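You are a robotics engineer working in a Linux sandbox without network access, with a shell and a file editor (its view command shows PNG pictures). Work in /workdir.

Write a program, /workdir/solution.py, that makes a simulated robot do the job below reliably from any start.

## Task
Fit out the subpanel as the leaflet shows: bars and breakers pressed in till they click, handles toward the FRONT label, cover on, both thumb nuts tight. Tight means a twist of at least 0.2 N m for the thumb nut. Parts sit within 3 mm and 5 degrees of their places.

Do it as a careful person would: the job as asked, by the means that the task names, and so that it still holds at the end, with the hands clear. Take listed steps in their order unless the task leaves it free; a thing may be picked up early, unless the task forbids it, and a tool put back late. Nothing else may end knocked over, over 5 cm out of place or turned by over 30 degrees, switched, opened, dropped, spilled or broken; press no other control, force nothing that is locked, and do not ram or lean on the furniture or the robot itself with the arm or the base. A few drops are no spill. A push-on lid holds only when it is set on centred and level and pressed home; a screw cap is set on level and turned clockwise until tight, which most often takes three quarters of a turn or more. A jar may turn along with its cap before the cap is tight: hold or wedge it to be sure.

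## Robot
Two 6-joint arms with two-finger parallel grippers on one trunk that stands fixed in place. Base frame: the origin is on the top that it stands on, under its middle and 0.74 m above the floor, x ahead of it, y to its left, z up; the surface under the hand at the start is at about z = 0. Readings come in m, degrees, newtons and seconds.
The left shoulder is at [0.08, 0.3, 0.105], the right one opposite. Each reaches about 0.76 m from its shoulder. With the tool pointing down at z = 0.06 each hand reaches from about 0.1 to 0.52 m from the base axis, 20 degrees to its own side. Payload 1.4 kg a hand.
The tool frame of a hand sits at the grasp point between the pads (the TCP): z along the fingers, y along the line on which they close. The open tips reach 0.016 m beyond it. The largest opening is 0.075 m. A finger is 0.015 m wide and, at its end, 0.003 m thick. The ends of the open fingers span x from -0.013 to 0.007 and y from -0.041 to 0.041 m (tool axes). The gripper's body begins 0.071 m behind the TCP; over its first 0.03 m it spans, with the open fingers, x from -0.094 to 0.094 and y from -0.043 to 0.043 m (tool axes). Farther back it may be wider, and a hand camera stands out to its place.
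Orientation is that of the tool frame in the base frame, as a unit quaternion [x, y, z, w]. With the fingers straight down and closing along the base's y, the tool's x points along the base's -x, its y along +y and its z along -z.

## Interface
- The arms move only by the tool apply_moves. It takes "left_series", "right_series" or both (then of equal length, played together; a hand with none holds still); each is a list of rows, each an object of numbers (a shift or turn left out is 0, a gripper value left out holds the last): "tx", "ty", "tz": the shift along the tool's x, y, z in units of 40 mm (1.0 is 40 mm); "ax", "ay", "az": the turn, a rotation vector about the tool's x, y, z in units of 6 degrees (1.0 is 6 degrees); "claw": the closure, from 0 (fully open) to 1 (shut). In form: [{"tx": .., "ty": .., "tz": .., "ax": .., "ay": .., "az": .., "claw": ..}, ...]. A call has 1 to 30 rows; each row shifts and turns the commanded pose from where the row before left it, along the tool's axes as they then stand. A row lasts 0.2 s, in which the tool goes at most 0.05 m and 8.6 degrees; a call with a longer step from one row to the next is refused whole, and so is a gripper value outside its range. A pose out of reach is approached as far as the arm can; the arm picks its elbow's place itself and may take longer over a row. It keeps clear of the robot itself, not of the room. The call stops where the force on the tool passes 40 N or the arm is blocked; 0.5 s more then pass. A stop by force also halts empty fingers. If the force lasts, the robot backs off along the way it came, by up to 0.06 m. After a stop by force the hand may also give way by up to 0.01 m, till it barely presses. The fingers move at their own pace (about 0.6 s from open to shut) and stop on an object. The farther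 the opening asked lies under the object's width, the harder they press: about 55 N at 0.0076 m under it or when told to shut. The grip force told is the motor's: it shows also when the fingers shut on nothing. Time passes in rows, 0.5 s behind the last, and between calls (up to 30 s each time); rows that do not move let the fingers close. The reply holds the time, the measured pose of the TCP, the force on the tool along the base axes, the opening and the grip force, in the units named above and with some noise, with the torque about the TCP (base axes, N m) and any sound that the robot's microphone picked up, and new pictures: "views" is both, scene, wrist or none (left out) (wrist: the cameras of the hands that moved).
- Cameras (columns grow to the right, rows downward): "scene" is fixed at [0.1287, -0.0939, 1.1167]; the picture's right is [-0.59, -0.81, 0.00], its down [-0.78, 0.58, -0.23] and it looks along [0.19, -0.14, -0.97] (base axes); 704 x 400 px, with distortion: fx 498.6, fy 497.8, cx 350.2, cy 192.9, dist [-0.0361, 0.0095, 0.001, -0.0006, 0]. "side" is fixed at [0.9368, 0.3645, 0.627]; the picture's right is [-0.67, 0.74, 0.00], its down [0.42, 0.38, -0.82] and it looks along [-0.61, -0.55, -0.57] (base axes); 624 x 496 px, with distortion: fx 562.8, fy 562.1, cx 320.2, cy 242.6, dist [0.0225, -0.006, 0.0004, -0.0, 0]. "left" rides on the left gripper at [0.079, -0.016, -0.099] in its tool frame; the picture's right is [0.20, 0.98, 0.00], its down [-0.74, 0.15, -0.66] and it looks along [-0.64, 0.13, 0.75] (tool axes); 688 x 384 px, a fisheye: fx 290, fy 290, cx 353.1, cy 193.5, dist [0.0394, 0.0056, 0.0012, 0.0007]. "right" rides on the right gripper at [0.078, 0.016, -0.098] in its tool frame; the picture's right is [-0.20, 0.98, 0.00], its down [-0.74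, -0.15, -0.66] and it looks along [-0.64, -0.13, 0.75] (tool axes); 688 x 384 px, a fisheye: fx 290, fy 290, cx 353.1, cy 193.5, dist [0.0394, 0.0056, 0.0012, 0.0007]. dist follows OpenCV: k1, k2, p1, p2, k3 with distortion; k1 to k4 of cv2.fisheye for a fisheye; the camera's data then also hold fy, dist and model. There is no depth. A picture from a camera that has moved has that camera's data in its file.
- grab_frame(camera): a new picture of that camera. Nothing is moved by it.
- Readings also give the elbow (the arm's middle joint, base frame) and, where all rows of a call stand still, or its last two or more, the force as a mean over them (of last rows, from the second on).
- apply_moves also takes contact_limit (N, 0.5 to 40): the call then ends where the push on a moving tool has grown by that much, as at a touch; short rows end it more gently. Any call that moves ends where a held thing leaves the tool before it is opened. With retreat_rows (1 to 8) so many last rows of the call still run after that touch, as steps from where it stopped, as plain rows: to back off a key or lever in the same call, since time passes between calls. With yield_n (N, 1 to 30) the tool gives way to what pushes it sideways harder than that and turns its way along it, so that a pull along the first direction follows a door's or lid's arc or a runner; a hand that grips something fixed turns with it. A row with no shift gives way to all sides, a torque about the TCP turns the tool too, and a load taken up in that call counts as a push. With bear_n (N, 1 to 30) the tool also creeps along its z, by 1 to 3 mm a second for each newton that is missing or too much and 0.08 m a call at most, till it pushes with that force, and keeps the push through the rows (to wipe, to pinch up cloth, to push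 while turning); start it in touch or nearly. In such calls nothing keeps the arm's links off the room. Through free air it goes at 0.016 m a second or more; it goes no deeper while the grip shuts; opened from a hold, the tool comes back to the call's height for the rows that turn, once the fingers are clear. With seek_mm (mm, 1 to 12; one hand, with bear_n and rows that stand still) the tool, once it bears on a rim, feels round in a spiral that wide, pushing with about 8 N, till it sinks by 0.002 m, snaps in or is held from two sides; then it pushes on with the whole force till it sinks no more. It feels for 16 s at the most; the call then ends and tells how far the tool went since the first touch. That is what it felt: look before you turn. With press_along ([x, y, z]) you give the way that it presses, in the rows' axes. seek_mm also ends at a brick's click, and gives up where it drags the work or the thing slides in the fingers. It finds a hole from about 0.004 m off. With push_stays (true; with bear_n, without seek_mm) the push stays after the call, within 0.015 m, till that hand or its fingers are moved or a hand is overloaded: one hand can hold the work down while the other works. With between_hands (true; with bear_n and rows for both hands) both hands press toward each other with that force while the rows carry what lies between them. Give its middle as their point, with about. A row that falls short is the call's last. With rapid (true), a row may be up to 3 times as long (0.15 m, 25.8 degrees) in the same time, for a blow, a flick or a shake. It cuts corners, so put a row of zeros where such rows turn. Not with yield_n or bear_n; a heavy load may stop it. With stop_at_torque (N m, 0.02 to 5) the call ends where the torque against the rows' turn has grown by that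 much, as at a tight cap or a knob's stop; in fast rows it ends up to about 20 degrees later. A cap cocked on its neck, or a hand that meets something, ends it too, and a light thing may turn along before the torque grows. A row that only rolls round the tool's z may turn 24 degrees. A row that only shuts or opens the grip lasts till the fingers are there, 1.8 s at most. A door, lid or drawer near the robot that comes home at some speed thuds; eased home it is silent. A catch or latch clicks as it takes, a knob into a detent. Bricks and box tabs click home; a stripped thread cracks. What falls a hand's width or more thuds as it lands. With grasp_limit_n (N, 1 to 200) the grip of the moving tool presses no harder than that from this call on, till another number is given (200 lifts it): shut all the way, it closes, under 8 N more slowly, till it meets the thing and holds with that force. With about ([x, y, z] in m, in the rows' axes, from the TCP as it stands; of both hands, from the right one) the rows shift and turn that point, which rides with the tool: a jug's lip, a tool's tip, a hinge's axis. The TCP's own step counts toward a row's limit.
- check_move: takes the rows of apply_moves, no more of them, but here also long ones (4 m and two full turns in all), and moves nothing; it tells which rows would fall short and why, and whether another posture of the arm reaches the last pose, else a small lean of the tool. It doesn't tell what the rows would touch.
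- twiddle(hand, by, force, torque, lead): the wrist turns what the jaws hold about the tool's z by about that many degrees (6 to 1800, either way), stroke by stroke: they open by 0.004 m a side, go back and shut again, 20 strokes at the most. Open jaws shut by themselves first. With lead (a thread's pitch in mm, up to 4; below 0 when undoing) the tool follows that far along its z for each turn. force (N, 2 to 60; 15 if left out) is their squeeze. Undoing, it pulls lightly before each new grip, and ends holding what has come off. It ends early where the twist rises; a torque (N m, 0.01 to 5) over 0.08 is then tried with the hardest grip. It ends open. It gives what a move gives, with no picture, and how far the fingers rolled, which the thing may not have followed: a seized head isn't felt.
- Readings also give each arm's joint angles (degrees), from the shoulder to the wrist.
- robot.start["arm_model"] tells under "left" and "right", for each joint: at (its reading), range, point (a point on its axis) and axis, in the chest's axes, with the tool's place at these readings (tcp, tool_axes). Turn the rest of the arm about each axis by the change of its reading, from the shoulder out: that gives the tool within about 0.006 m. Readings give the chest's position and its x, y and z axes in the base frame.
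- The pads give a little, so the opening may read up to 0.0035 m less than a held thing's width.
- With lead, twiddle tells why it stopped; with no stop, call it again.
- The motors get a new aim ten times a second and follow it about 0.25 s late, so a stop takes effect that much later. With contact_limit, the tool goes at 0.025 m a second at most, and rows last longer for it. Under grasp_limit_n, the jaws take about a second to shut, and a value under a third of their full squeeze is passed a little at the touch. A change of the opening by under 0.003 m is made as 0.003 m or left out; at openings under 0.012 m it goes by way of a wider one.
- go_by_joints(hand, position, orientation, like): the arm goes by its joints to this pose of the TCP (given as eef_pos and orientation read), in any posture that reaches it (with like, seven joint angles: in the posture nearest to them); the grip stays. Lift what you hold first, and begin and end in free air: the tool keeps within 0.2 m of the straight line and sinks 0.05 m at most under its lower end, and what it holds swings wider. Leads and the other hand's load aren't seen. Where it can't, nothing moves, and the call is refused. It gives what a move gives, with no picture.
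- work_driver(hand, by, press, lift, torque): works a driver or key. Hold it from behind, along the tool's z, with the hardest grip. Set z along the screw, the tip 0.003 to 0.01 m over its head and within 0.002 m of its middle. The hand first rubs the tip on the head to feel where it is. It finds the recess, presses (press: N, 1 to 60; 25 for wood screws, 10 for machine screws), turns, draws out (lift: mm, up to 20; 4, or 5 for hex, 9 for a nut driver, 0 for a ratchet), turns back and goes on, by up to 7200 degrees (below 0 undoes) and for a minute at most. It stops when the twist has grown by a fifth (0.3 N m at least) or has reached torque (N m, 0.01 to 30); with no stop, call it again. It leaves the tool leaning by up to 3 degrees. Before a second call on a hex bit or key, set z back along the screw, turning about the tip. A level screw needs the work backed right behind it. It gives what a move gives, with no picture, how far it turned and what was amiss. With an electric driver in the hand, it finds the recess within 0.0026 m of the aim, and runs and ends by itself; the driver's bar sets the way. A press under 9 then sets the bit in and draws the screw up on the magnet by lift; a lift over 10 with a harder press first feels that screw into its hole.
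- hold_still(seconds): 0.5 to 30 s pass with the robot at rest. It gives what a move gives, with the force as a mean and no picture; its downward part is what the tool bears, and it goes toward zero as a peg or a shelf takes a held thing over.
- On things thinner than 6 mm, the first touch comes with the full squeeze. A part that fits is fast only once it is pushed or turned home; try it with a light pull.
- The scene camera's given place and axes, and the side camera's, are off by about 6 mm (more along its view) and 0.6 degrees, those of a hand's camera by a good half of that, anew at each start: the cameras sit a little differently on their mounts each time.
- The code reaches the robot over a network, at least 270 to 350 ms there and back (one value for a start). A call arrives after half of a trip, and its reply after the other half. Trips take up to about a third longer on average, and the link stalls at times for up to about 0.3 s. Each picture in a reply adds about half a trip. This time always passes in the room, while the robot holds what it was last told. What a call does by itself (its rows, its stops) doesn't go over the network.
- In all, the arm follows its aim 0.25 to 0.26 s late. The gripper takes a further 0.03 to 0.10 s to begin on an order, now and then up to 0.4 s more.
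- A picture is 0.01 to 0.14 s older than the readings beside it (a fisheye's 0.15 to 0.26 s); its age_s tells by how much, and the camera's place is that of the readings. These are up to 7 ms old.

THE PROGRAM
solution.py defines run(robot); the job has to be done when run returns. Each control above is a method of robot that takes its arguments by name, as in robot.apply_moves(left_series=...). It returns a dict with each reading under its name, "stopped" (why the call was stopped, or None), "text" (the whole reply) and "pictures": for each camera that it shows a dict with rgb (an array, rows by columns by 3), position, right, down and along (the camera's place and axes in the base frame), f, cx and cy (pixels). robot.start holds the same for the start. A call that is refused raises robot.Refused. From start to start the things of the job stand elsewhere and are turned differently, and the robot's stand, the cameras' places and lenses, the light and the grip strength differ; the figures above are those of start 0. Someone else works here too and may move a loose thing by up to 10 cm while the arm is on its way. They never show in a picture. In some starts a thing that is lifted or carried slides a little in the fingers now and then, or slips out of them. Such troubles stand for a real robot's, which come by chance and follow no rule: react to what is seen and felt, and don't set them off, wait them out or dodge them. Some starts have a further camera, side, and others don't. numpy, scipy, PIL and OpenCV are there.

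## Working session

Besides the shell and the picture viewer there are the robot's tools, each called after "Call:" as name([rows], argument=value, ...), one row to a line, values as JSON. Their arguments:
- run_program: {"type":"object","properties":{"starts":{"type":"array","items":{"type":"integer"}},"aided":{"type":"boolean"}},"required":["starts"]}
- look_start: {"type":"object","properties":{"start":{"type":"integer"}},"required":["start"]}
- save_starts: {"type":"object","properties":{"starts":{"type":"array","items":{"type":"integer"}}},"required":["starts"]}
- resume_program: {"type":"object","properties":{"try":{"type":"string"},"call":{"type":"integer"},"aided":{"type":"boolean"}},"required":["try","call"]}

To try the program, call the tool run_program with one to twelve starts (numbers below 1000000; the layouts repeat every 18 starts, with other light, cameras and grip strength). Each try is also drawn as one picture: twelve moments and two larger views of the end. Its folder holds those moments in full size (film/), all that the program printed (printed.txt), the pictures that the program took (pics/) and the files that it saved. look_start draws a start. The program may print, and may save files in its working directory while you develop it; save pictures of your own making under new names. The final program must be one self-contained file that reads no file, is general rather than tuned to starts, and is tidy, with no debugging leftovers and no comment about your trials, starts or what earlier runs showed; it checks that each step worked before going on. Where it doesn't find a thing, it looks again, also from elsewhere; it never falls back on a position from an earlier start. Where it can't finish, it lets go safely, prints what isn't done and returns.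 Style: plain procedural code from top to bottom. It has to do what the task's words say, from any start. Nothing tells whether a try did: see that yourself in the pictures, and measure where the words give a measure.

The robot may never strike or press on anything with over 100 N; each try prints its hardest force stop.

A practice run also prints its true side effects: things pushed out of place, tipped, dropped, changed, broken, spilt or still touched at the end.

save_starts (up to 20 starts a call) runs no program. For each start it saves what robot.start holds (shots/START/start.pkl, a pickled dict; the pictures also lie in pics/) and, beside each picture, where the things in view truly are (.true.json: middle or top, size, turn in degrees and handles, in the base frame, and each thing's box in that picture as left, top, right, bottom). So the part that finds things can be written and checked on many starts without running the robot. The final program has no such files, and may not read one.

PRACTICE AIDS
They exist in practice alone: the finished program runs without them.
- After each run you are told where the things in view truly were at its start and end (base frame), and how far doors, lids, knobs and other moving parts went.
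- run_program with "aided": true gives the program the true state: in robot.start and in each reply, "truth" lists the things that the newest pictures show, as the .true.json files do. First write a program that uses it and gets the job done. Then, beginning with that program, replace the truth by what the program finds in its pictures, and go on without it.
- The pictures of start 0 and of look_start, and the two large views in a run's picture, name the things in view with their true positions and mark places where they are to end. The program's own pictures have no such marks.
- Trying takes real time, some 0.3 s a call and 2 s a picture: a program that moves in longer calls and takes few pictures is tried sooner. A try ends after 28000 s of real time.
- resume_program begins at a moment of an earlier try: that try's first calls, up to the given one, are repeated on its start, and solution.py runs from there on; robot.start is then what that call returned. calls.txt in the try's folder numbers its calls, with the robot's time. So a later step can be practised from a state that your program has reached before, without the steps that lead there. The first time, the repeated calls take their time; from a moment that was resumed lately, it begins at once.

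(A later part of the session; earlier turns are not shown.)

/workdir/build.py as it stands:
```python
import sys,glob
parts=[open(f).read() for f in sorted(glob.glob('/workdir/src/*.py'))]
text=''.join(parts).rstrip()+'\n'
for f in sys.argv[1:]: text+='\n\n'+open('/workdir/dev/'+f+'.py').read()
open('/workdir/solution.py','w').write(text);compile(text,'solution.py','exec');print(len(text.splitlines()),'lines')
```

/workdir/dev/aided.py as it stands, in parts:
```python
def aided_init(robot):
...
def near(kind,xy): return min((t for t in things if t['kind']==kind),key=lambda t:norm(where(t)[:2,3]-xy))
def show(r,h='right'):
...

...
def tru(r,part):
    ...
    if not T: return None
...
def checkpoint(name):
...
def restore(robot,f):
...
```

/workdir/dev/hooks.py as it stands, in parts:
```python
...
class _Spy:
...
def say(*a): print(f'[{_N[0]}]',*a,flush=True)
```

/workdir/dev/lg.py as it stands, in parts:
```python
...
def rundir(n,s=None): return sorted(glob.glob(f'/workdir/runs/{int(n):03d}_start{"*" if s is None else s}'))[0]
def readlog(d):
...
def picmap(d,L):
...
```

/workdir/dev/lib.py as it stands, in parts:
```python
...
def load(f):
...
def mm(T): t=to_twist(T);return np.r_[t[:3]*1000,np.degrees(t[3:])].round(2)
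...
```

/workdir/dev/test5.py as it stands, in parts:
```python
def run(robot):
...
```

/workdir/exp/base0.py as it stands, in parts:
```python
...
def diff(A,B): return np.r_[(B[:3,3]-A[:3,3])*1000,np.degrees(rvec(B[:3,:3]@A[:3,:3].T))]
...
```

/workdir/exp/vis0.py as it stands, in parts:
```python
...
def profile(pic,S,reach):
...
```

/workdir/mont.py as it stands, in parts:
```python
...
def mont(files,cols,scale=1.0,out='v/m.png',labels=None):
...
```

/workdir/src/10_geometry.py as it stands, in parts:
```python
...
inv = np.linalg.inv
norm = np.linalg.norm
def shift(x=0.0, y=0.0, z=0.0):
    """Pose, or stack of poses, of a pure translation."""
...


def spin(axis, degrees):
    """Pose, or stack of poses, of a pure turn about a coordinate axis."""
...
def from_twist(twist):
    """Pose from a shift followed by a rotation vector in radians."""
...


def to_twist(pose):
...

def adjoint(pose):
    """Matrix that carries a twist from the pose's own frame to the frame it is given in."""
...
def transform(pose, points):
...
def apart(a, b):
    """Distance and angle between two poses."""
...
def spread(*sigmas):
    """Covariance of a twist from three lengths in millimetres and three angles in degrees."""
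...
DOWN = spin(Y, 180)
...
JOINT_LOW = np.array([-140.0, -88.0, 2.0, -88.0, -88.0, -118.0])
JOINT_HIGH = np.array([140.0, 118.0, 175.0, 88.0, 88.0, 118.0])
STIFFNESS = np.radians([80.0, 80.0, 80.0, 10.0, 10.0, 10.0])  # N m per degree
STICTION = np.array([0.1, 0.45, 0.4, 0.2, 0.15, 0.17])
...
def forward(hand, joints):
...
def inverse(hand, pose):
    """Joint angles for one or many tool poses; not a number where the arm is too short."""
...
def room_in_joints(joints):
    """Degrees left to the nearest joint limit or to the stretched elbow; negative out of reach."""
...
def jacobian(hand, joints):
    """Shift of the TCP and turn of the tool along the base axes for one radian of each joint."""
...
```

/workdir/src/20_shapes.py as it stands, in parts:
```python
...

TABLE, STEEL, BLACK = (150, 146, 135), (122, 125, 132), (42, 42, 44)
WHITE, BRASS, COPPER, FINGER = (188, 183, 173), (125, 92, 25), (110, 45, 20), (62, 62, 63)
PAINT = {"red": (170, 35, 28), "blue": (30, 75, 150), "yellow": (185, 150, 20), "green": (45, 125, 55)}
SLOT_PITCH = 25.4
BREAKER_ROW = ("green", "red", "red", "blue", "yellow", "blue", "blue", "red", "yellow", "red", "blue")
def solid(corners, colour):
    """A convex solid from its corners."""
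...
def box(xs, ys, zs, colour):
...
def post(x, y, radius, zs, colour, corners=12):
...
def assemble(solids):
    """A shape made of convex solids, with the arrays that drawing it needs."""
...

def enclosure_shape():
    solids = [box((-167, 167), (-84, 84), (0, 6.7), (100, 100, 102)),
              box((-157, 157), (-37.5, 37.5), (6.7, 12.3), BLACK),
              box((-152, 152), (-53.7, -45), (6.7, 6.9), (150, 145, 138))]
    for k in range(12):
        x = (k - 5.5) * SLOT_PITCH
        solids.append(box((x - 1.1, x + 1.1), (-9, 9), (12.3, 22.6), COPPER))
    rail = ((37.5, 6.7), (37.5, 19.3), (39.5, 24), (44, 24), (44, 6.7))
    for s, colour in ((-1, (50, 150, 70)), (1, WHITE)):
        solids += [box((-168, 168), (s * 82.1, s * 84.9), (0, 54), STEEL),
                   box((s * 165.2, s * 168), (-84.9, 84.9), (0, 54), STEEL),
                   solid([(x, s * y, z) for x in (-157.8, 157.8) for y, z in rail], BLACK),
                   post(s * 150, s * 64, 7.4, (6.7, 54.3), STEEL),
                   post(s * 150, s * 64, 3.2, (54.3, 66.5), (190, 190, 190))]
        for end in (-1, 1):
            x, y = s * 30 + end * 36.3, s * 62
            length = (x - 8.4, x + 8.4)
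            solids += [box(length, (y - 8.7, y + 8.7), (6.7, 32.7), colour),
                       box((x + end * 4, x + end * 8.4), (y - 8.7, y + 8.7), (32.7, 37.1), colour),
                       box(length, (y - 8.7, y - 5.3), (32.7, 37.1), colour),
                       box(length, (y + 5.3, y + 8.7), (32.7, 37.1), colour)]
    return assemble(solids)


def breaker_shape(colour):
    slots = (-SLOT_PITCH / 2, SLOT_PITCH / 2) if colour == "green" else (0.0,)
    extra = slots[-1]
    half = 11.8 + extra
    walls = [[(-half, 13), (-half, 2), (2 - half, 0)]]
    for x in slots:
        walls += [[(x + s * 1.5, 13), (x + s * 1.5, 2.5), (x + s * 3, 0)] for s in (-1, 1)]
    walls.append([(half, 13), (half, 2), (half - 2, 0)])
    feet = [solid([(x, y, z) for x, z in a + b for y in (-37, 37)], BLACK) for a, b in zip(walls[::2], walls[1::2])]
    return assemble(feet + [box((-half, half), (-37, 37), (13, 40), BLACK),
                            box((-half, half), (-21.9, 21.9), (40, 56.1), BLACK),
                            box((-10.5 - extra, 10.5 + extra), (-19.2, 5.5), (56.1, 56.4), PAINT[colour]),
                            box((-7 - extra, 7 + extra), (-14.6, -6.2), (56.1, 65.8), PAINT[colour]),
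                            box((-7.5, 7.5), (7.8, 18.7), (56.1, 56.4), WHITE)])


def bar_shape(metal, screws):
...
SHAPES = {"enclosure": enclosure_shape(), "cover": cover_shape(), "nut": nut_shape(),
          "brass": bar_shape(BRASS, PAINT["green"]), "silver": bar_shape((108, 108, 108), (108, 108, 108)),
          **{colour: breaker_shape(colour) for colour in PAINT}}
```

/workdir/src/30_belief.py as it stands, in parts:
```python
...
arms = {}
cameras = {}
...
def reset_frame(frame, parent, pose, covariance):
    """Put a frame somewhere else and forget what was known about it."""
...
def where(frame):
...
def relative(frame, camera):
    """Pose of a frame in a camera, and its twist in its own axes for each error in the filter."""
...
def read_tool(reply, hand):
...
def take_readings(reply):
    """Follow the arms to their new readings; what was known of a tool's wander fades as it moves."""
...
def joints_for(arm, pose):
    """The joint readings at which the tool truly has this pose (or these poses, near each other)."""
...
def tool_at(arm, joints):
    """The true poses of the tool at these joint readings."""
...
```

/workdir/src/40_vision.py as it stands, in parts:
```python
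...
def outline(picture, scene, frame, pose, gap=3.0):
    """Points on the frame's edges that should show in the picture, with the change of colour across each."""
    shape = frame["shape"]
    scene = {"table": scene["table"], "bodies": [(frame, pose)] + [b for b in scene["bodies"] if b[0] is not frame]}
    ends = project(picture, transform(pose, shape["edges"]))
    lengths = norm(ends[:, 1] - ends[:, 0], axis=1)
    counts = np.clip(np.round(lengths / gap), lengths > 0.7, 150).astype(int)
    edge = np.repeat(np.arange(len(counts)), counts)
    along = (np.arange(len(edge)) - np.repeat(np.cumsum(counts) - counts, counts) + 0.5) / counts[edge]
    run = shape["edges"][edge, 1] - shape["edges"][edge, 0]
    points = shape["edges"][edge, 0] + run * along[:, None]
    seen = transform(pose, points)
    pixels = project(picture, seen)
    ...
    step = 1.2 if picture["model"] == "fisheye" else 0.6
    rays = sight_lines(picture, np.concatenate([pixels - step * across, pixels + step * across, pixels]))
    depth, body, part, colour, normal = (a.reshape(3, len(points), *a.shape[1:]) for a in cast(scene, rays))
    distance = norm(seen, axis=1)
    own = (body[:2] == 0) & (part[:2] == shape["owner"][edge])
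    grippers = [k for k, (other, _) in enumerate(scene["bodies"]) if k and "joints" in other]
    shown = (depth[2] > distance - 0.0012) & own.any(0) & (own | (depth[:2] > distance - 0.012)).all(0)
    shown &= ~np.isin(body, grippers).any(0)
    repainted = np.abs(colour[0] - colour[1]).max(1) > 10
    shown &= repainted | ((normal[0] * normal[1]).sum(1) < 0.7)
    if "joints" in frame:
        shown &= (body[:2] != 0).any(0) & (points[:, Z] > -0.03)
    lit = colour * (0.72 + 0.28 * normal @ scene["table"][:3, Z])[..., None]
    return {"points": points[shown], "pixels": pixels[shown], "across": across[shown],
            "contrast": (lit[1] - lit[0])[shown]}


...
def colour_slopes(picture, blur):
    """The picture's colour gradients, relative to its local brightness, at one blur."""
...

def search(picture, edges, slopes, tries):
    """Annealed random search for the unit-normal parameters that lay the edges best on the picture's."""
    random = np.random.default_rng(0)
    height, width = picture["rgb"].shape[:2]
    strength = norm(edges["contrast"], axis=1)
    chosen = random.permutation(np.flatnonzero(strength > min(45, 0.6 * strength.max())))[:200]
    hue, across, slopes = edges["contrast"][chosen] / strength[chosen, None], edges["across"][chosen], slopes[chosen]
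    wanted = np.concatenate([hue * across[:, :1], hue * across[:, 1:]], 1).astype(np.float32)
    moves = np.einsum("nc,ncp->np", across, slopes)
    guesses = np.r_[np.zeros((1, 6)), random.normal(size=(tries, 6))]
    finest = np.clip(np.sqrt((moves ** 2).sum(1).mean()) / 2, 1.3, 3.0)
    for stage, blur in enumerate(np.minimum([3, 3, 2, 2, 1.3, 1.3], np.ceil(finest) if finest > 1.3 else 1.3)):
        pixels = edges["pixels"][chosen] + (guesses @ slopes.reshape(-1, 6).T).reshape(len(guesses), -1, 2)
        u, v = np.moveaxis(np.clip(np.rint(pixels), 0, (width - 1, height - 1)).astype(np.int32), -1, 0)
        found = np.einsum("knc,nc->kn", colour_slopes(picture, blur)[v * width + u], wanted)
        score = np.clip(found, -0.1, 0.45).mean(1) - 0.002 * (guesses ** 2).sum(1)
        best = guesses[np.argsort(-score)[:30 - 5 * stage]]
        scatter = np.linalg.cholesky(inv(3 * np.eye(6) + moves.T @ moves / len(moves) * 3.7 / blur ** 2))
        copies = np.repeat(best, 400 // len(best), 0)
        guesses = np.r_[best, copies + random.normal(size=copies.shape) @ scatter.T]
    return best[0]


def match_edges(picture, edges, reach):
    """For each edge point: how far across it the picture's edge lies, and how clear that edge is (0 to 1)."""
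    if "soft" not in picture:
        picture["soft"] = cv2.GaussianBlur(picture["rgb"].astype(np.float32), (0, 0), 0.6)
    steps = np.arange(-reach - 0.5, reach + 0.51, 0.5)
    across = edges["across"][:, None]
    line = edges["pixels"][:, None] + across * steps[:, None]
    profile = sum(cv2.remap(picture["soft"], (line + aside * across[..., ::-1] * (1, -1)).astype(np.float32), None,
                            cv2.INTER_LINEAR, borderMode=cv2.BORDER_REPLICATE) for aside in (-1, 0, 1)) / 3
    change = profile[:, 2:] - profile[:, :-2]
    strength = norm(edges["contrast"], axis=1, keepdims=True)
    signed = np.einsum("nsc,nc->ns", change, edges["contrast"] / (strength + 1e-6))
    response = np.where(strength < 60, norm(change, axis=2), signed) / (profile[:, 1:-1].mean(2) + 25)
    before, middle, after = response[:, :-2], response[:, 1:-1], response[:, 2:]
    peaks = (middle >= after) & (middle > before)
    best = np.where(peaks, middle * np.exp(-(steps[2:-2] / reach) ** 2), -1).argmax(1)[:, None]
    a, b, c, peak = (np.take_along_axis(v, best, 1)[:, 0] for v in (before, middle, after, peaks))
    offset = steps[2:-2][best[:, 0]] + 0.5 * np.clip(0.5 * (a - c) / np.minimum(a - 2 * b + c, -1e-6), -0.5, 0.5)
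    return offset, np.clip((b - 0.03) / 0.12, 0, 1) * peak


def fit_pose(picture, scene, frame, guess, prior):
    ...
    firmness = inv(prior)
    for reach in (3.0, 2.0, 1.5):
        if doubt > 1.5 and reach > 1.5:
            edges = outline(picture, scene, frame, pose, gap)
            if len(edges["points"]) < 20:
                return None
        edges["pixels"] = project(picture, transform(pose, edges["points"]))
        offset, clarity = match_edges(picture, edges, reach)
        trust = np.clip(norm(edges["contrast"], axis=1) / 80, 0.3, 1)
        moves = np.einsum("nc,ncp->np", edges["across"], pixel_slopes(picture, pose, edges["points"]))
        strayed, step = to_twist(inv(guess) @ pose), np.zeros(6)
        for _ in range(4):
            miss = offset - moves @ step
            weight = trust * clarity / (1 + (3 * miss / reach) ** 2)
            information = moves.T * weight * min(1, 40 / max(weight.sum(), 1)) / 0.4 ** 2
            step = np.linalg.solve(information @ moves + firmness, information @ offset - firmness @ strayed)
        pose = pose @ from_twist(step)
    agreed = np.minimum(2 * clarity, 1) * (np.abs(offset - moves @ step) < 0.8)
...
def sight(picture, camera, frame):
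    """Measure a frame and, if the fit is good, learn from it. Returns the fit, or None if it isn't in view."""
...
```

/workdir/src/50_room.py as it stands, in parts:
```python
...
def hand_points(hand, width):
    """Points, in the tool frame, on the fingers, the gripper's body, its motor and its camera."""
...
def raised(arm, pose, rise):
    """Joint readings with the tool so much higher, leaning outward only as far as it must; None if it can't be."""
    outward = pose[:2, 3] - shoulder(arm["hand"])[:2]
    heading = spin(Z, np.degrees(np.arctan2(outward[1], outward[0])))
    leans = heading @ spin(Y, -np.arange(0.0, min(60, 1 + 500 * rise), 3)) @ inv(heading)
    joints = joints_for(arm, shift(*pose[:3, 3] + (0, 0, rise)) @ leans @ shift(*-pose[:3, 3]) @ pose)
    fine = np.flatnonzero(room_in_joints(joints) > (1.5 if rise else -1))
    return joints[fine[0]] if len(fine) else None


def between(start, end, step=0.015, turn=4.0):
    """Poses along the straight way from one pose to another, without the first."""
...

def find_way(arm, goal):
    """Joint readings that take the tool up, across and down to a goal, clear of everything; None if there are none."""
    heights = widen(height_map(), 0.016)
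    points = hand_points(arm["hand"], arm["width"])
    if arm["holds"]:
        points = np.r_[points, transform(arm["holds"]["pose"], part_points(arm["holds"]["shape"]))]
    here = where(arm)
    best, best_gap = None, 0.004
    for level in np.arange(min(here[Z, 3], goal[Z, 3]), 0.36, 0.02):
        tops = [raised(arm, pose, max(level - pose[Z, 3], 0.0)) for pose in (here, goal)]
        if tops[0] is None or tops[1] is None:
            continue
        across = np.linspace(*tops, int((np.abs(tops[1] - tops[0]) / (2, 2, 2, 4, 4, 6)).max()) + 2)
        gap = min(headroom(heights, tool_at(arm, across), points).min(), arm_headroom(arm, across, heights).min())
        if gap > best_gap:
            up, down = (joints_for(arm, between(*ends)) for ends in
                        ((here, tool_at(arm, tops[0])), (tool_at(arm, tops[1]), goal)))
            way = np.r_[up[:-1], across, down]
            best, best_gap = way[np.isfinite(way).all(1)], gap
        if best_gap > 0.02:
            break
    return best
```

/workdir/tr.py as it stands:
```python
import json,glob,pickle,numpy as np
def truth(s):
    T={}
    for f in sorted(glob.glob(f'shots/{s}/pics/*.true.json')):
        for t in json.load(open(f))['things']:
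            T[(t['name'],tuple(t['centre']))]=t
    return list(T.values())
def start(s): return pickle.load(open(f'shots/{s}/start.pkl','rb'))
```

```bash
cd /workdir; python - <<'E'
import tr
print([j['range'] for j in tr.start(0)['arm_model']['right']['joints']] if 'joints' in tr.start(0)['arm_model']['right'] else tr.start(0)['arm_model']['right'])
import re
s=open('src/20_shapes.py').read()
a=s.index('def enclosure_shape');b=s.index('def breaker_shape')
s=s[:a]+'''def enclosure_shape():
    solids = [box((-167, 167), (-84, 84), (0, 4.4), (100, 100, 102)),
              box((-157, 157), (-37.5, 37.5), (4.4, 10), (60, 60, 62)),
              box((-152, 152), (-53.7, -45), (4.4, 4.6), (150, 145, 138))]
    for k in range(12):
        x = (k - 5.5) * SLOT_PITCH
        solids.append(box((x - 1.1, x + 1.1), (-9, 9), (10, 20.3), COPPER))
    rail = ((37.5, 4.4), (37.5, 17.1), (39.5, 21.8), (44, 21.8), (44, 4.4))
    for s, colour in ((-1, (50, 150, 70)), (1, WHITE)):
        solids += [box((-168, 168), (s * 82.1, s * 84.9), (0, 52), STEEL),
                   box((s * 165.2, s * 168), (-84.9, 84.9), (0, 52), STEEL),
                   solid([(x, s * y, z) for x in (-157.8, 157.8) for y, z in rail], BLACK),
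                   post(s * 150, s * 64, 7.4, (4.4, 52), STEEL),
                   post(s * 150, s * 64, 3.1, (52, 66), SILVER)]
        for end in (-1, 1):
            x, y = s * 30 + end * 36.3, s * 62
            length = (x - 8.4, x + 8.4)
            solids += [box(length, (y - 8.7, y + 8.7), (4.4, 30.2), colour),
                       box((x + end * 4, x + end * 8.4), (y - 8.7, y + 8.7), (30.2, 35), colour),
                       box(length, (y - 8.7, y - 5.3), (30.2, 35), colour),
                       box(length, (y + 5.3, y + 8.7), (30.2, 35), colour)]
    return assemble(solids)


'''+s[b:]
s=s.replace('''TABLE, STEEL, BLACK = (150, 146, 135), (122, 125, 132), (42, 42, 44)''','''TABLE, STEEL, SILVER, BLACK = (150, 146, 135), (122, 125, 132), (138, 140, 146), (42, 42, 44)''')
s=s.replace('bar_shape((108, 108, 108), (108, 108, 108))','bar_shape(SILVER, SILVER)')
open('src/20_shapes.py','w').write(s)

s=open('src/40_vision.py').read()
s=s.replace('''    repainted = np.abs(colour[0] - colour[1]).max(1) > 10
''','''    repainted = (np.abs(colour[0] - colour[1]).max(1) > 10) | (body[0] != body[1])
''')
s=s.replace('''    return {"points": points[shown], "pixels": pixels[shown], "across": across[shown],
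            "contrast": (lit[1] - lit[0])[shown]}''','''    contrast = lit[1] - lit[0]
    strength = norm(contrast, axis=1)
    mirror = (colour[:2] == SILVER).all(-1).any(0)
    trust = np.where(mirror & (body[0] != body[1]), 0.7, np.clip(strength / 80, 0.3, 1))
    return {"points": points[shown], "pixels": pixels[shown], "across": across[shown], "trust": trust[shown],
            "hue": (contrast / (strength[:, None] + 1e-6))[shown], "signed": (strength > 60 + 70 * mirror)[shown]}''')
s=s.replace('''    """Points on the frame's edges that should show in the picture, with the change of colour across each."""''','''    """Points on the frame's edges that should show in the picture, with the change of colour across each.

    Where that change is slight or one side is a mirror, its sign can't be foretold.
    """''')
s=s.replace('''    strength = norm(edges["contrast"], axis=1)
    chosen = random.permutation(np.flatnonzero(strength > min(45, 0.6 * strength.max())))[:200]
    hue, across, slopes = edges["contrast"][chosen] / strength[chosen, None], edges["across"][chosen], slopes[chosen]
    wanted = np.concatenate([hue * across[:, :1], hue * across[:, 1:]], 1).astype(np.float32)
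''','''    chosen = random.permutation(np.flatnonzero(edges["trust"] >= min(0.55, np.quantile(edges["trust"], 0.7))))[:200]
    edges = {key: values[chosen] for key, values in edges.items()}
    across, slopes = edges["across"], slopes[chosen]
''')
s=s.replace('''        pixels = edges["pixels"][chosen] + (guesses @ slopes.reshape(-1, 6).T).reshape(len(guesses), -1, 2)
        u, v = np.moveaxis(np.clip(np.rint(pixels), 0, (width - 1, height - 1)).astype(np.int32), -1, 0)
        found = np.einsum("knc,nc->kn", colour_slopes(picture, blur)[v * width + u], wanted)
        score = np.clip(found, -0.1, 0.45).mean(1) - 0.002 * (guesses ** 2).sum(1)
''','''        pixels = edges["pixels"] + (guesses @ slopes.reshape(-1, 6).T).reshape(len(guesses), -1, 2)
        score = edge_score(picture, edges, pixels, blur) - 0.002 * (guesses ** 2).sum(1)
''')
s=s.replace('''    random = np.random.default_rng(0)
    height, width = picture["rgb"].shape[:2]
''','''    random = np.random.default_rng(0)
''')
s=s.replace('''def search(picture''','''def edge_score(picture, edges, pixels, blur):
    """How well the picture's gradients agree with the edges, for many sets of pixels to lay them on."""
    height, width = picture["rgb"].shape[:2]
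    hue, across = np.where(edges["signed"][:, None], edges["hue"], 0.58), edges["across"]
    wanted = np.concatenate([hue * across[:, :1], hue * across[:, 1:]], 1).astype(np.float32)
    u, v = np.moveaxis(np.clip(np.rint(pixels), 0, (width - 1, height - 1)).astype(np.int32), -1, 0)
    found = np.einsum("knc,nc->kn", colour_slopes(picture, blur)[v * width + u], wanted)
    return np.where(edges["signed"], np.clip(found, -0.1, 0.45), np.minimum(np.abs(found), 0.25)).mean(1)


def search(picture''')
s=s.replace('''    strength = norm(edges["contrast"], axis=1, keepdims=True)
    signed = np.einsum("nsc,nc->ns", change, edges["contrast"] / (strength + 1e-6))
    response = np.where(strength < 60, norm(change, axis=2), signed) / (profile[:, 1:-1].mean(2) + 25)
''','''    response = np.where(edges["signed"][:, None], np.einsum("nsc,nc->ns", change, edges["hue"]), norm(change, axis=2))
    response /= profile[:, 1:-1].mean(2) + 25
''')
s=s.replace('''        trust = np.clip(norm(edges["contrast"], axis=1) / 80, 0.3, 1)
''','''        trust = edges["trust"]
''')
open('src/40_vision.py','w').write(s)
E
cat > dev/replay.py <<'E'
exec(open('/workdir/dev/lg.py').read().split("if __name__")[0])
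class Done(Exception): pass
class Replay:
    Refused=KeyError
    def __init__(s,d):
        s.L=readlog(d);s.M=picmap(d,s.L);s.calls=[e for e in s.L if e[0]=='call'];s.i=0
        st=[e for e in s.L if e[0]=='start']
        s.start=dict(st[0][1]) if st else start(int(d.split('start')[1]));s.start['pictures']={c:load(f) for c,f in s.M[0].items()}
        if 'truth' not in s.start: s.start['truth']=truth(int(d.split('start')[1])%18)
    def __getattr__(s,name):
        def g(**k):
            if s.i>=len(s.calls): raise Done
            e=s.calls[s.i];s.i+=1;r=dict(e[4]);r['pictures']={c:load(f) for c,f in s.M.get(e[1],{}).items()};return r
        return g
E
cat > /tmp/a.py <<'E'
exec(open('/workdir/dev/replay.py').read())
R=Replay(rundir(10));os.makedirs('/tmp/rp',exist_ok=True);os.chdir('/tmp/rp');os.system('rm -f log.pkl')
for f in ('hooks','aided','test3'): exec(open(f'/workdir/dev/{f}.py').read().replace('.032)','.0302)').replace('.0105)','.010)'))
try: run(R)
except Done: pass
E
python /tmp/a.py | sed 's/np.float64//g' | grep -E "hover|hand|\] h |released" | cut -c1-200
```

```text
{'at': [-58.95, 1.6, 0.0, 102.69, 75.28, 90.42, -58.61], 'range': [[-148.0, 173.0], [-88.0, 118.0], [0.0, 0.0], [2.0, 175.0], [-88.0, 88.0], [2.0, 178.0], [-118.0, 118.0]], 'point': [[0.06, -0.3, -0.0409], [0.0703, -0.3171, 0.0], [0.0703, -0.3171, 0.0], [0.0741, -0.3234, 0.2639], [0.2042, -0.5395, 0.2616], [0.2249, -0.5739, 0.1879], [0.2044, -0.5404, 0.1523]], 'axis': [[0.0, 0.0, 1.0], [0.8568, 0.5157, 0.0], [0.0, 0.0, 0.0], [0.8568, 0.5157, 0.0], [0.8568, 0.5157, 0.0], [-0.5157, 0.8567, -0.0076], [-0.0024, -0.0103, -0.9999]], 'slides': [False, False, False, False, False, False, False], 'tcp': [0.1601, -0.5415, 0.0214], 'tool_axes': [[-1.0, 0.006, 0.0024], [0.006, 0.9999, -0.0104], [-0.0024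, -0.0103, -0.9999]]}
[10] hover 0.6263295450046051 [ 0.   -0.51  5.25  0.41 -0.14  0.84]
[15] in hand 0.7166951803042084 [-0.57 -0.57 -2.41 -1.64  0.51  0.46]
[19] h 0.025 [ 0.54  1.15 25.97  0.93  1.32 -0.14] [ 0.68  1.11 25.85  1.    1.51 -0.2 ] [(0.78), (0.58)] ([0.359, -0.234, 0.063], -91.0, 1, [0.055, 0.071])
[21] h 0.015 [ 0.67  1.19 15.47  0.13  1.73 -0.3 ] [ 1.27  0.81 15.31  0.14  1.81 -0.39] [(0.81), (0.49)] ([0.358, -0.235, 0.053], -92.0, 2, [0.044, 0.061])
[23] h 0.008 [ 0.55 -0.5   7.92  0.34  2.08 -0.4 ] [ 0.55 -0.83  7.59  0.23  2.15 -0.42] [(0.72), (0.42)] ([0.357, -0.234, 0.045], -92.0, 2, [0.036, 0.054])
[37] released [25.68 63.62 38.07 -4.67  2.12  0.08] [(0.77), (0.48)]
[41] hover 0.8274234874522363 [ 1.8   0.13  0.81 -0.6   0.03  0.01]
[46] in hand 0.9150388127585731 [-0.6  -0.23  0.13  0.15  0.21  0.29]
[50] h 0.045 [-0.13 -1.34 44.24  0.12 -0.14  0.26] [-0.11 -1.7  43.97 -0.02 -0.06  0.3 ] [(0.73), (0.6)] ([0.292, -0.316, 0.088], -91.0, 1, [0.055, 0.121])
[52] h 0.03 [-0.33  0.68 28.24 -0.01 -0.05 -0.13] [-0.73  0.58 27.93  0.05  0.08 -0.08] [(0.76), (0.64)] ([0.294, -0.315, 0.072], -91.0, 0, [0.039, 0.105])
[54] h 0.018 [-0.51  0.03 15.13  0.12 -0.05 -0.08] [-0.82 -0.05 15.16  0.12  0.03 -0.09] [(0.75), (0.63)] ([0.294, -0.315, 0.059], -91.0, 1, [0.026, 0.092])
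[66] released [114.07   0.74  10.1    0.97   0.37   0.13] [(0.81), (0.57)]
[70] hover 0.9390393899759312 [ 2.44 -2.75  2.53  0.04  0.19 -0.06]
[75] in hand 0.9481273233650558 [ 0.57 -0.29  0.45 -0.29  0.39  0.54]
[79] h 0.07 [-0.16 -2.02 65.84 -0.66 -0.68 -0.22] [-0.29 -1.75 65.35 -0.66 -0.84 -0.06] [(0.76), (0.53)] ([0.292, -0.341, 0.109], -91.0, 2, [0.075, 0.143])
[81] h 0.045 [ 1.7  -0.35 41.59 -0.49 -0.32 -0.12] [ 1.96 -1.15 41.36 -0.57 -0.24 -0.17] [(0.84), (0.53)] ([0.292, -0.343, 0.085], -92.0, 1, [0.052, 0.119])
[83] h 0.02 [ 1.28  0.76 17.57 -0.01 -0.1   0.18] [ 1.47  0.61 17.49 -0.01 -0.11  0.16] [(0.74), (0.6)] ([0.294, -0.343, 0.061], -91.0, 1, [0.028, 0.095])
[95] released [140.13  -0.17   9.67   0.14  -0.01   0.25] [(0.76), (0.56)]
```

```bash
cd /workdir
python - <<'E'
from mont import mont
import cv2,numpy as np
ims=[(255*(cv2.imread(f'shots/{s}/pics/000_scene.png')/255.)**.75).astype(np.uint8) for s in (1,2,3,4,5,7,9,11,12,14,16,17)]
mont(ims,3,.93,'v/m1.png',[1,2,3,4,5,7,9,11,12,14,16,17])
E
```

```text
(no output)
```

View /workdir/v/m1.png

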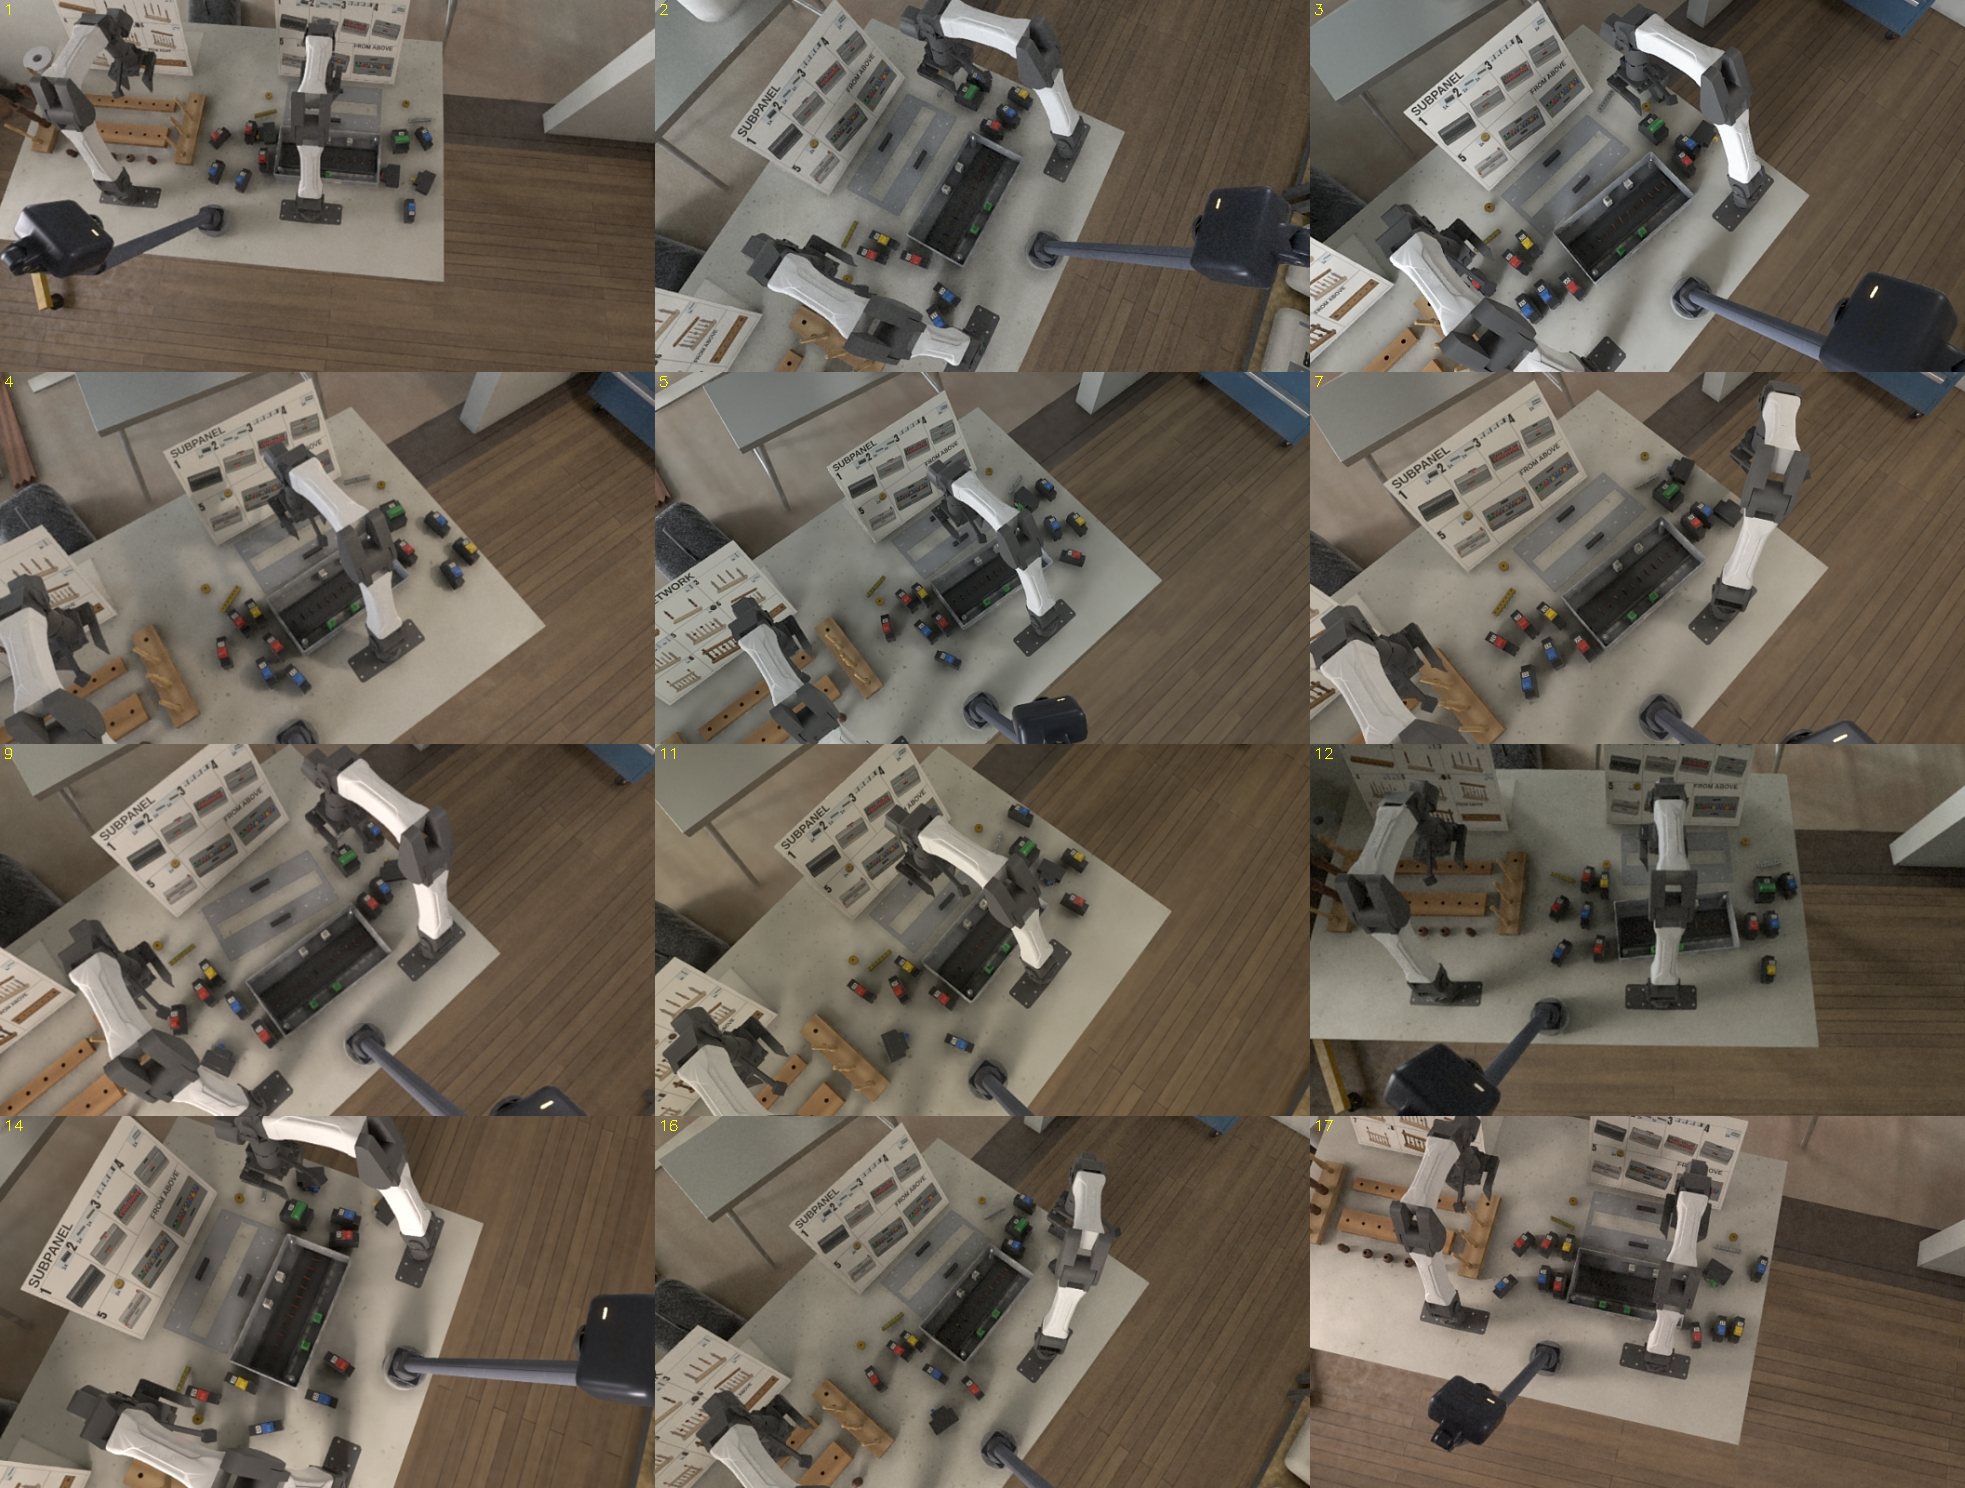

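```bash
cd /workdir; cat > src/55_motion.py <<'E'
# ---------------------------------------------------------------- moving

UNLOADED = np.zeros(6)


class Setback(Exception):
    """A step did not go as planned."""


def claw_for(width):
    return float(np.clip(1 - width / 0.075, 0, 1))


def follow(arm, reply, lost_aim=False):
    """Take in a reply. Where the robot has dropped the pose that it was told, aim on from where it stands."""
    take_readings(reply)
    if reply["stopped"] or lost_aim:
        arm["aim"] = read_tool(reply, arm["hand"])
    elif "out of reach" in reply["text"]:
        arm["aim"] = forward(arm["hand"], arm["joints"] + arm["sag"])


def send(robot, arm, aims, claw=None, still=0, **options):
    """Command the tool through these poses, one row each. Returns the last reply, with all that was heard."""
    rows, heard = [], ""
    for aim in [*aims, *[aims[-1] if len(aims) else arm["aim"]] * still]:
        twist = to_twist(inv(arm["aim"]) @ aim)
        rows.append(dict(zip(("tx", "ty", "tz", "ax", "ay", "az"),
                             map(float, np.r_[twist[:3] / 0.04, np.degrees(twist[3:]) / 6]))))
        arm["aim"] = aim
    if claw is not None:
        rows[0]["claw"] = claw
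    while rows:
        now, rows = rows[:30], rows[30:]
        reply = robot.apply_moves(**{arm["hand"] + "_series": now}, **options)
        follow(arm, reply)
        heard += "".join(line for line in reply["text"].splitlines() if line.startswith("heard"))
        if reply["stopped"] or "out of reach" in reply["text"]:
            break
    return {**reply, "heard": heard}


def paced(arm, commands, step):
    """Poses for joint commands, spaced evenly by at most a step a row and eased at both ends."""
    start = inverse(arm["hand"], arm["aim"])
    path = np.r_[[start if np.isfinite(start).all() else arm["joints"]], commands]
    path = np.concatenate([path[:1]] + [np.linspace(a, b, int(np.abs(b - a).max() / 3) + 2)[1:]
                                        for a, b in zip(path, path[1:])])
    poses = forward(arm["hand"], path)
    moves = np.array([apart(a, b) for a, b in zip(poses, poses[1:])])
    length = np.r_[0, np.cumsum(np.maximum(moves[:, 0] / step, moves[:, 1] / min(7.5, 400 * step)) + 1e-9)]
    strides = np.r_[0.5, np.ones(int(length[-1])), 0.5, 0.2]
    marks = np.cumsum(strides) / strides.sum() * length[-1]
    return forward(arm["hand"], np.array([np.interp(marks, length, column) for column in path.T]).T)


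def move(robot, arm, way, step=0.035, load=None, **options):
    """Take the joints through these readings, making up for their sag and friction.

    With load (force and torque about the TCP in base axes, one or one for each reading) the tool bears on what
    it touches. Without, it is in free air, and how far it falls short is remembered as sag.
    """
    way = np.atleast_2d(way)
    heading = np.clip(np.diff(np.r_[[arm["joints"]], way], axis=0) / 0.04, -1, 1)
    commands = way + arm["sag"] + STICTION * heading
    if load is not None:
        commands = commands + load @ jacobian(arm["hand"], way[-1]) / STIFFNESS
    commands = np.clip(commands, JOINT_LOW + (0, 0, 15, 0, 0, 0) + 0.3, JOINT_HIGH - 0.3)
    reply = send(robot, arm, paced(arm, commands, step), **options)
    if load is None and not reply["stopped"]:
        miss = commands[-1] - STICTION * heading[-1] - arm["sag"] - arm["joints"]
        arm["sag"] = np.clip(arm["sag"] + miss * np.abs(heading[-1]), -5, 5)
    return reply


def glide(robot, arm, goal, step=0.012, **options):
    """Move the tool straight to a pose."""
    way = joints_for(arm, between(where(arm), goal))
    if room_in_joints(way[-1]) < -2:
        raise Setback("a pose is out of reach")
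    return move(robot, arm, way[np.isfinite(way).all(1)], step, **options)


def lift(robot, arm, rise, **options):
    """Raise the tool straight up, leaning it only as far as the joints demand."""
    here = where(arm)
    way = [raised(arm, here, height) for height in np.linspace(0, rise, int(rise / 0.012) + 2)[1:]]
    return move(robot, arm, [joints for joints in way if joints is not None] or arm["joints"], 0.015, **options)


def travel(robot, arm, goal, rise=0.0, **options):
    """Take the tool to a pose, or to so much above it, by a way that is clear of everything."""
    way = find_way(arm, goal, rise)
    if way is None:
        raise Setback("no clear way was found")
    reply = move(robot, arm, way, **options)
    if reply["stopped"]:
        raise Setback("the arm was stopped on its way: " + str(reply["stopped"]))
    return reply


def look(robot, arm, wanted=()):
    """Take a picture with the hand's camera and learn from all that it shows. Returns it and the wanted fits."""
    picture = send(robot, arm, [], still=1, views="wrist")["pictures"][arm["hand"]]
    camera = cameras[arm["hand"]]
    if not arm["holds"] and arm["width"] > 0.01:
        sight(picture, camera, arm)
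    fits = {}
    for thing in sorted(things, key=lambda t: -t["shape"]["radius"] / norm(relative(t, camera)[0][:3, 3])):
        if not thing.get("lost") and (any(thing is w for w in wanted) or len(fits) < 5):
            fit = sight(picture, camera, thing)
            if fit:
                fits[id(thing)] = fit
    return picture, [fits.get(id(thing)) for thing in wanted]


E
python - <<'E'
s=open('/workdir/src/50_room.py').read()
s=s.replace('''def find_way(arm, goal):
    """Joint readings that take the tool up, across and down to a goal, clear of everything; None if there are none."""
''','''def find_way(arm, goal, rise=0.0):
    """Joint readings that take the tool up, across and down to so much above a goal; None if no way is clear."""
''')
s=s.replace('''    for level in np.arange(min(here[Z, 3], goal[Z, 3]), 0.36, 0.02):
        tops = [raised(arm, pose, max(level - pose[Z, 3], 0.0)) for pose in (here, goal)]
        if tops[0] is None or tops[1] is None:
            continue
''','''    for level in np.arange(min(here[Z, 3], goal[Z, 3] + rise), 0.4, 0.02):
        climbs = max(level - here[Z, 3], 0.0), max(level - goal[Z, 3], rise)
        tops = raised(arm, here, climbs[0]), raised(arm, goal, climbs[1])
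        if tops[0] is None or tops[1] is None:
            continue
''')
s=s.replace('''            up, down = (joints_for(arm, between(*ends)) for ends in
                        ((here, tool_at(arm, tops[0])), (tool_at(arm, tops[1]), goal)))
            way = np.r_[up[:-1], across, down]
            best, best_gap = way[np.isfinite(way).all(1)], gap
        if best_gap > 0.02:
            break
    return best
''','''            best, best_gap = (climbs, across), gap
        if best_gap > 0.02:
            break
    if best is None or raised(arm, goal, rise) is None:
        return None
    climbs, across = best
    up = [raised(arm, here, height) for height in np.arange(0.015, climbs[0], 0.015)]
    down = [raised(arm, goal, height) for height in np.arange(rise, climbs[1] - 0.003, 0.015)[::-1]]
    return np.array([joints for joints in [*up, *across[0 if climbs[0] else 1:], *down] if joints is not None])
''')
s=s.replace("np.arange(0.0, min(60, 1 + 500 * rise), 3)","np.arange(0.0, min(60, 1 + 400 * rise), 1.5)")
s=s.replace("fine = np.flatnonzero(room_in_joints(joints) > (1.5 if rise else -1))","fine = np.flatnonzero(room_in_joints(joints) > (1.5 if rise else -2))")
open('/workdir/src/50_room.py','w').write(s)
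E
cat > src/60_grasps.py <<'E'
# ---------------------------------------------------------------- grasps and seats

FINGERTIP = 0.0156


def depth_inside(shape, points):
    """How deep the deepest of the points lies in a shape; negative if all are outside."""
    return max(-(points @ s["planes"][:, :3].T + s["planes"][:, 3]).max(1).min() for s in shape["solids"])


def grasps_about(kind, pinch, width, tilts, depths, final=False):
    """Grasps that close along the y axis of a frame in the part, tilted about it, each as deep as it may go.

    With final, the untilted ones are those with which the part is set into its seat.
    """
    grasps, opening = [], min(width + 0.017, 0.075)
    fingers = hand_points("right", opening)
    for tilt, flip in itertools.product(tilts, (0, 180)):
        for depth in depths if abs(tilt) < 20 or kind in PAINT else depths[-1:]:
            pose = pinch @ spin(Y, tilt) @ spin(Z, flip) @ DOWN @ shift(z=depth / 1000 - FINGERTIP)
            if depth_inside(SHAPES[kind], transform(pose, fingers)) < -0.0019:
                grasps.append({"pose": pose, "width": width, "opening": opening, "final": final and tilt == 0})
                break
    return grasps


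def grasps_for(kind):
    steep = [s * t for s in (-1, 1) for t in (10, 20, 35, 42, 48, 55)]
    if kind in PAINT:
        width = 2 * SHAPES[kind]["points"][:, X].max()
        return (grasps_about(kind, shift(z=0.0505), 0.044, [0, *steep, -70, 70, -90, 90], (8, 7, 6, 5, 4), True)
                + grasps_about(kind, shift(z=0.03) @ spin(Z, 90), width, range(-180, 180, 45), (6,)))
    if kind == "nut":
        return [grasp for turn in range(0, 180, 30) for grasp in grasps_about(
            kind, shift(z=0.01) @ spin(Z, turn), 0.0245, (0, -12, 12, -24, 24, -45, 45, -135, 135, 180), (5, 3), True)]
    if kind == "cover":
        return [grasp for y in (-0.0585, 0.0585)
                for grasp in grasps_about(kind, shift(0, y, 0.011), 0.01, (0,), (5,), True)]
    return (grasps_about(kind, shift(z=0.009), 0.01, [0, *steep, -140, 140, 180], (4, 2), True)
            + grasps_about(kind, shift(0.0055, 0, 0.0082) @ spin(X, 90), 0.0165,
                           [side + t for side in (0, 180) for t in (0, *steep)], (3, 0)))


def list_seats():
    """Where each part belongs in the enclosure, in the order of the leaflet's steps."""
    seats = [("brass", 0, shift(-0.03, -0.062, 0.0302)), ("silver", 0, shift(0.03, 0.062, 0.0302))]
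    slots = 0
    for colour in BREAKER_ROW:
        wide = 2 if colour == "green" else 1
        seats.append((colour, 1, shift((slots + wide / 2 - 6) * SLOT_PITCH / 1000, 0, 0.01)))
        slots += wide
    seats += [("cover", 2, shift(z=0.052)), ("nut", 3, shift(-0.15, -0.064, 0.055)), ("nut", 3, shift(0.15, 0.064, 0.055))]
    return [{"kind": kind, "step": step, "pose": pose, "part": None} for kind, step, pose in seats]


GRASPS = {kind: grasps_for(kind) for kind in SHAPES if kind != "enclosure"}


E
cat > dev/test6.py <<'E'
def about_tcp(T,*s): A=adjoint(inv(T));return A@spread(*s)@A.T
def t_pick(robot,arm,part,G,rise=.045,**k):
    g=lambda h:shift(z=h)@where(part)@G['pose']
    travel(robot,arm,g(0),rise,claw=claw_for(G['opening']));look(robot,arm,[part])
    move(robot,arm,raised(arm,g(0),.018),.012);f=look(robot,arm,[part])[1][0];say('hover',f and round(f['support'],2),mm(inv(g(.018))@where(arm)))
    glide(robot,arm,g(0),.006,load=UNLOADED);say('down',mm(inv(g(0))@where(arm)))
    r=send(robot,arm,[],claw=1.0,still=4,**k);say('grip',show(r,arm['hand']),mm(inv(g(0))@where(arm)))
    e=to_twist(inv(where(arm))@where(part)@G['pose']);T=from_twist(e*[1,0,1,0,1,0])@inv(G['pose'])
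    reset_frame(part,arm,T,about_tcp(T,1.5,.3,1.5,1.5,2,.4));arm['holds']=part
    lift(robot,arm,.03);f=look(robot,arm,[part])[1][0];say('in hand',f and round(f['support'],2),mm(part['pose']@G['pose']),arm['sag'])
def t_align(robot,arm,part,E,seat,rises):
    g=lambda h:where(E)@shift(z=h)@seat@inv(part['pose']);off=lambda:mm(inv(where(E)@seat)@where(part))
    travel(robot,arm,g(0),rises[0]);look(robot,arm,[part,E])
    for h in rises[1:]:
        glide(robot,arm,g(h),.008);a=off();f=look(robot,arm,[part,E])[1];say('h',h,a,off(),[x and round(x['support'],2) for x in f],tru(arm['reply'],part))
def t_release(robot,arm,part,E,opening,rise=.04):
    send(robot,arm,[],claw=claw_for(opening),still=3);reset_frame(part,E,inv(where(E))@where(part),spread(2,2,2,2,2,2));arm['holds']=None
    lift(robot,arm,rise);f=look(robot,arm,[part,E])[1];say('released',mm(part['pose']),[x and round(x['support'],2) for x in f],tru(arm['reply'],part))
CORNER=np.array([.04,.0049,0])
def tilted(seat,e,pitch,roll,inset=(0,0,0),yaw=0):
    c=CORNER*(*e,0);return seat@shift(*c+np.array(inset)*(-e[0],-e[1],1))@spin(Z,yaw*e[0]*e[1])@spin(Y,pitch*e[0])@spin(X,-roll*e[1])@shift(*-c)
def t_bar(robot,arm,part,E,seat,e,side=2.5,down=3):
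    S=where(E)@seat;off=lambda T:mm(inv(T)@where(part));corner=lambda:(transform(inv(S)@where(part),CORNER*(*e,0))-CORNER*(*e,0))*1000
    def stage(name,poses,forces,ats):
        tools=np.array(poses)@inv(part['pose']);W=[]
        for P,T,f,at in zip(poses,tools,forces,ats):
            F=S[:3,:3]@(np.array(f)*(*e,-1));W.append(np.r_[F,np.cross(transform(P,at)-T[:3,3],F)])
        r=move(robot,arm,joints_for(arm,tools),.005,load=np.array(W),still=1);say(name,corner(),off(S)[3:],r[arm['hand']+'_force'],r['heard'],r['stopped'],tru(r,part));return r
    c=CORNER*(*e,0);o=np.zeros(3)
    stage('touch',[tilted(S,e,6,15,(.003,.002,.003))],[(0,0,down)],[c])
    stage('side',[tilted(S,e,6,15,(.003,.0005,.001))],[(0,side,down)],[c])
    stage('end',[tilted(S,e,6,15,(0,.0005,.001))],[(side,side,down)],[c])
    stage('pitch',[tilted(S,e,p,15,(0,.0005,.001),.7) for p in (4,2,0)],[(side,side,down)]*3,[c,c,o])
    stage('roll',[tilted(S,e,0,p) for p in (15,10,5,0)],[(side/2,side,down+2)]*4,[o]*4)
    for F in (12,22,32):
        if stage('press',[S],[(0,0,F)],[o])['heard']: break
    stage('unload',[S],[(0,0,0)],[o])
def run(robot):
    robot=_Spy(robot);aided_init(robot);arm=arms['right'];E=near('enclosure',(0,0));seats=list_seats()
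    for p,a in (((.25,-.33,.15),0),((.3,-.25,.15),70),((.3,-.3,.14),-60)):
        travel(robot,arm,shift(*p)@spin(Z,a)@DOWN);look(robot,arm)
    part=near('silver',(0,0));t_pick(robot,arm,part,GRASPS['silver'][0]);seat=seats[1]['pose'];e=(1,-1)
    t_align(robot,arm,part,E,tilted(seat,e,6,15,(.003,.002,0)),(.04,.02,.009));checkpoint('bar')
    t_bar(robot,arm,part,E,seat,e);t_release(robot,arm,part,E,.018)
    part=near('cover',(0,0));t_pick(robot,arm,part,GRASPS['cover'][0]);seat=seats[13]['pose']
    t_align(robot,arm,part,E,seat,(.05,.035,.02));checkpoint('cover')
    g=lambda h:where(E)@shift(z=h)@seat@inv(part['pose']);off=lambda:mm(inv(where(E)@seat)@where(part))
    for h,F in ((.01,0),(0,0),(0,6),(0,0)):
        r=glide(robot,arm,g(h),.005,load=np.array([0,0,-F,0,0,0]));say('cover',off(),show(r),r['heard'],tru(r,part))
    t_release(robot,arm,part,E,.025);checkpoint('nut')
E
python build.py hooks aided test6; python - <<'E'
exec(open('/workdir/dev/lib.py').read())
for k in ('red','green','silver','nut','cover'): print(k,len(GRASPS[k]),sum(g['final'] for g in GRASPS[k]))
E
```

```text
1107 lines
red 46 2
green 46 2
silver 84 2
nut 120 12
cover 4 4
```

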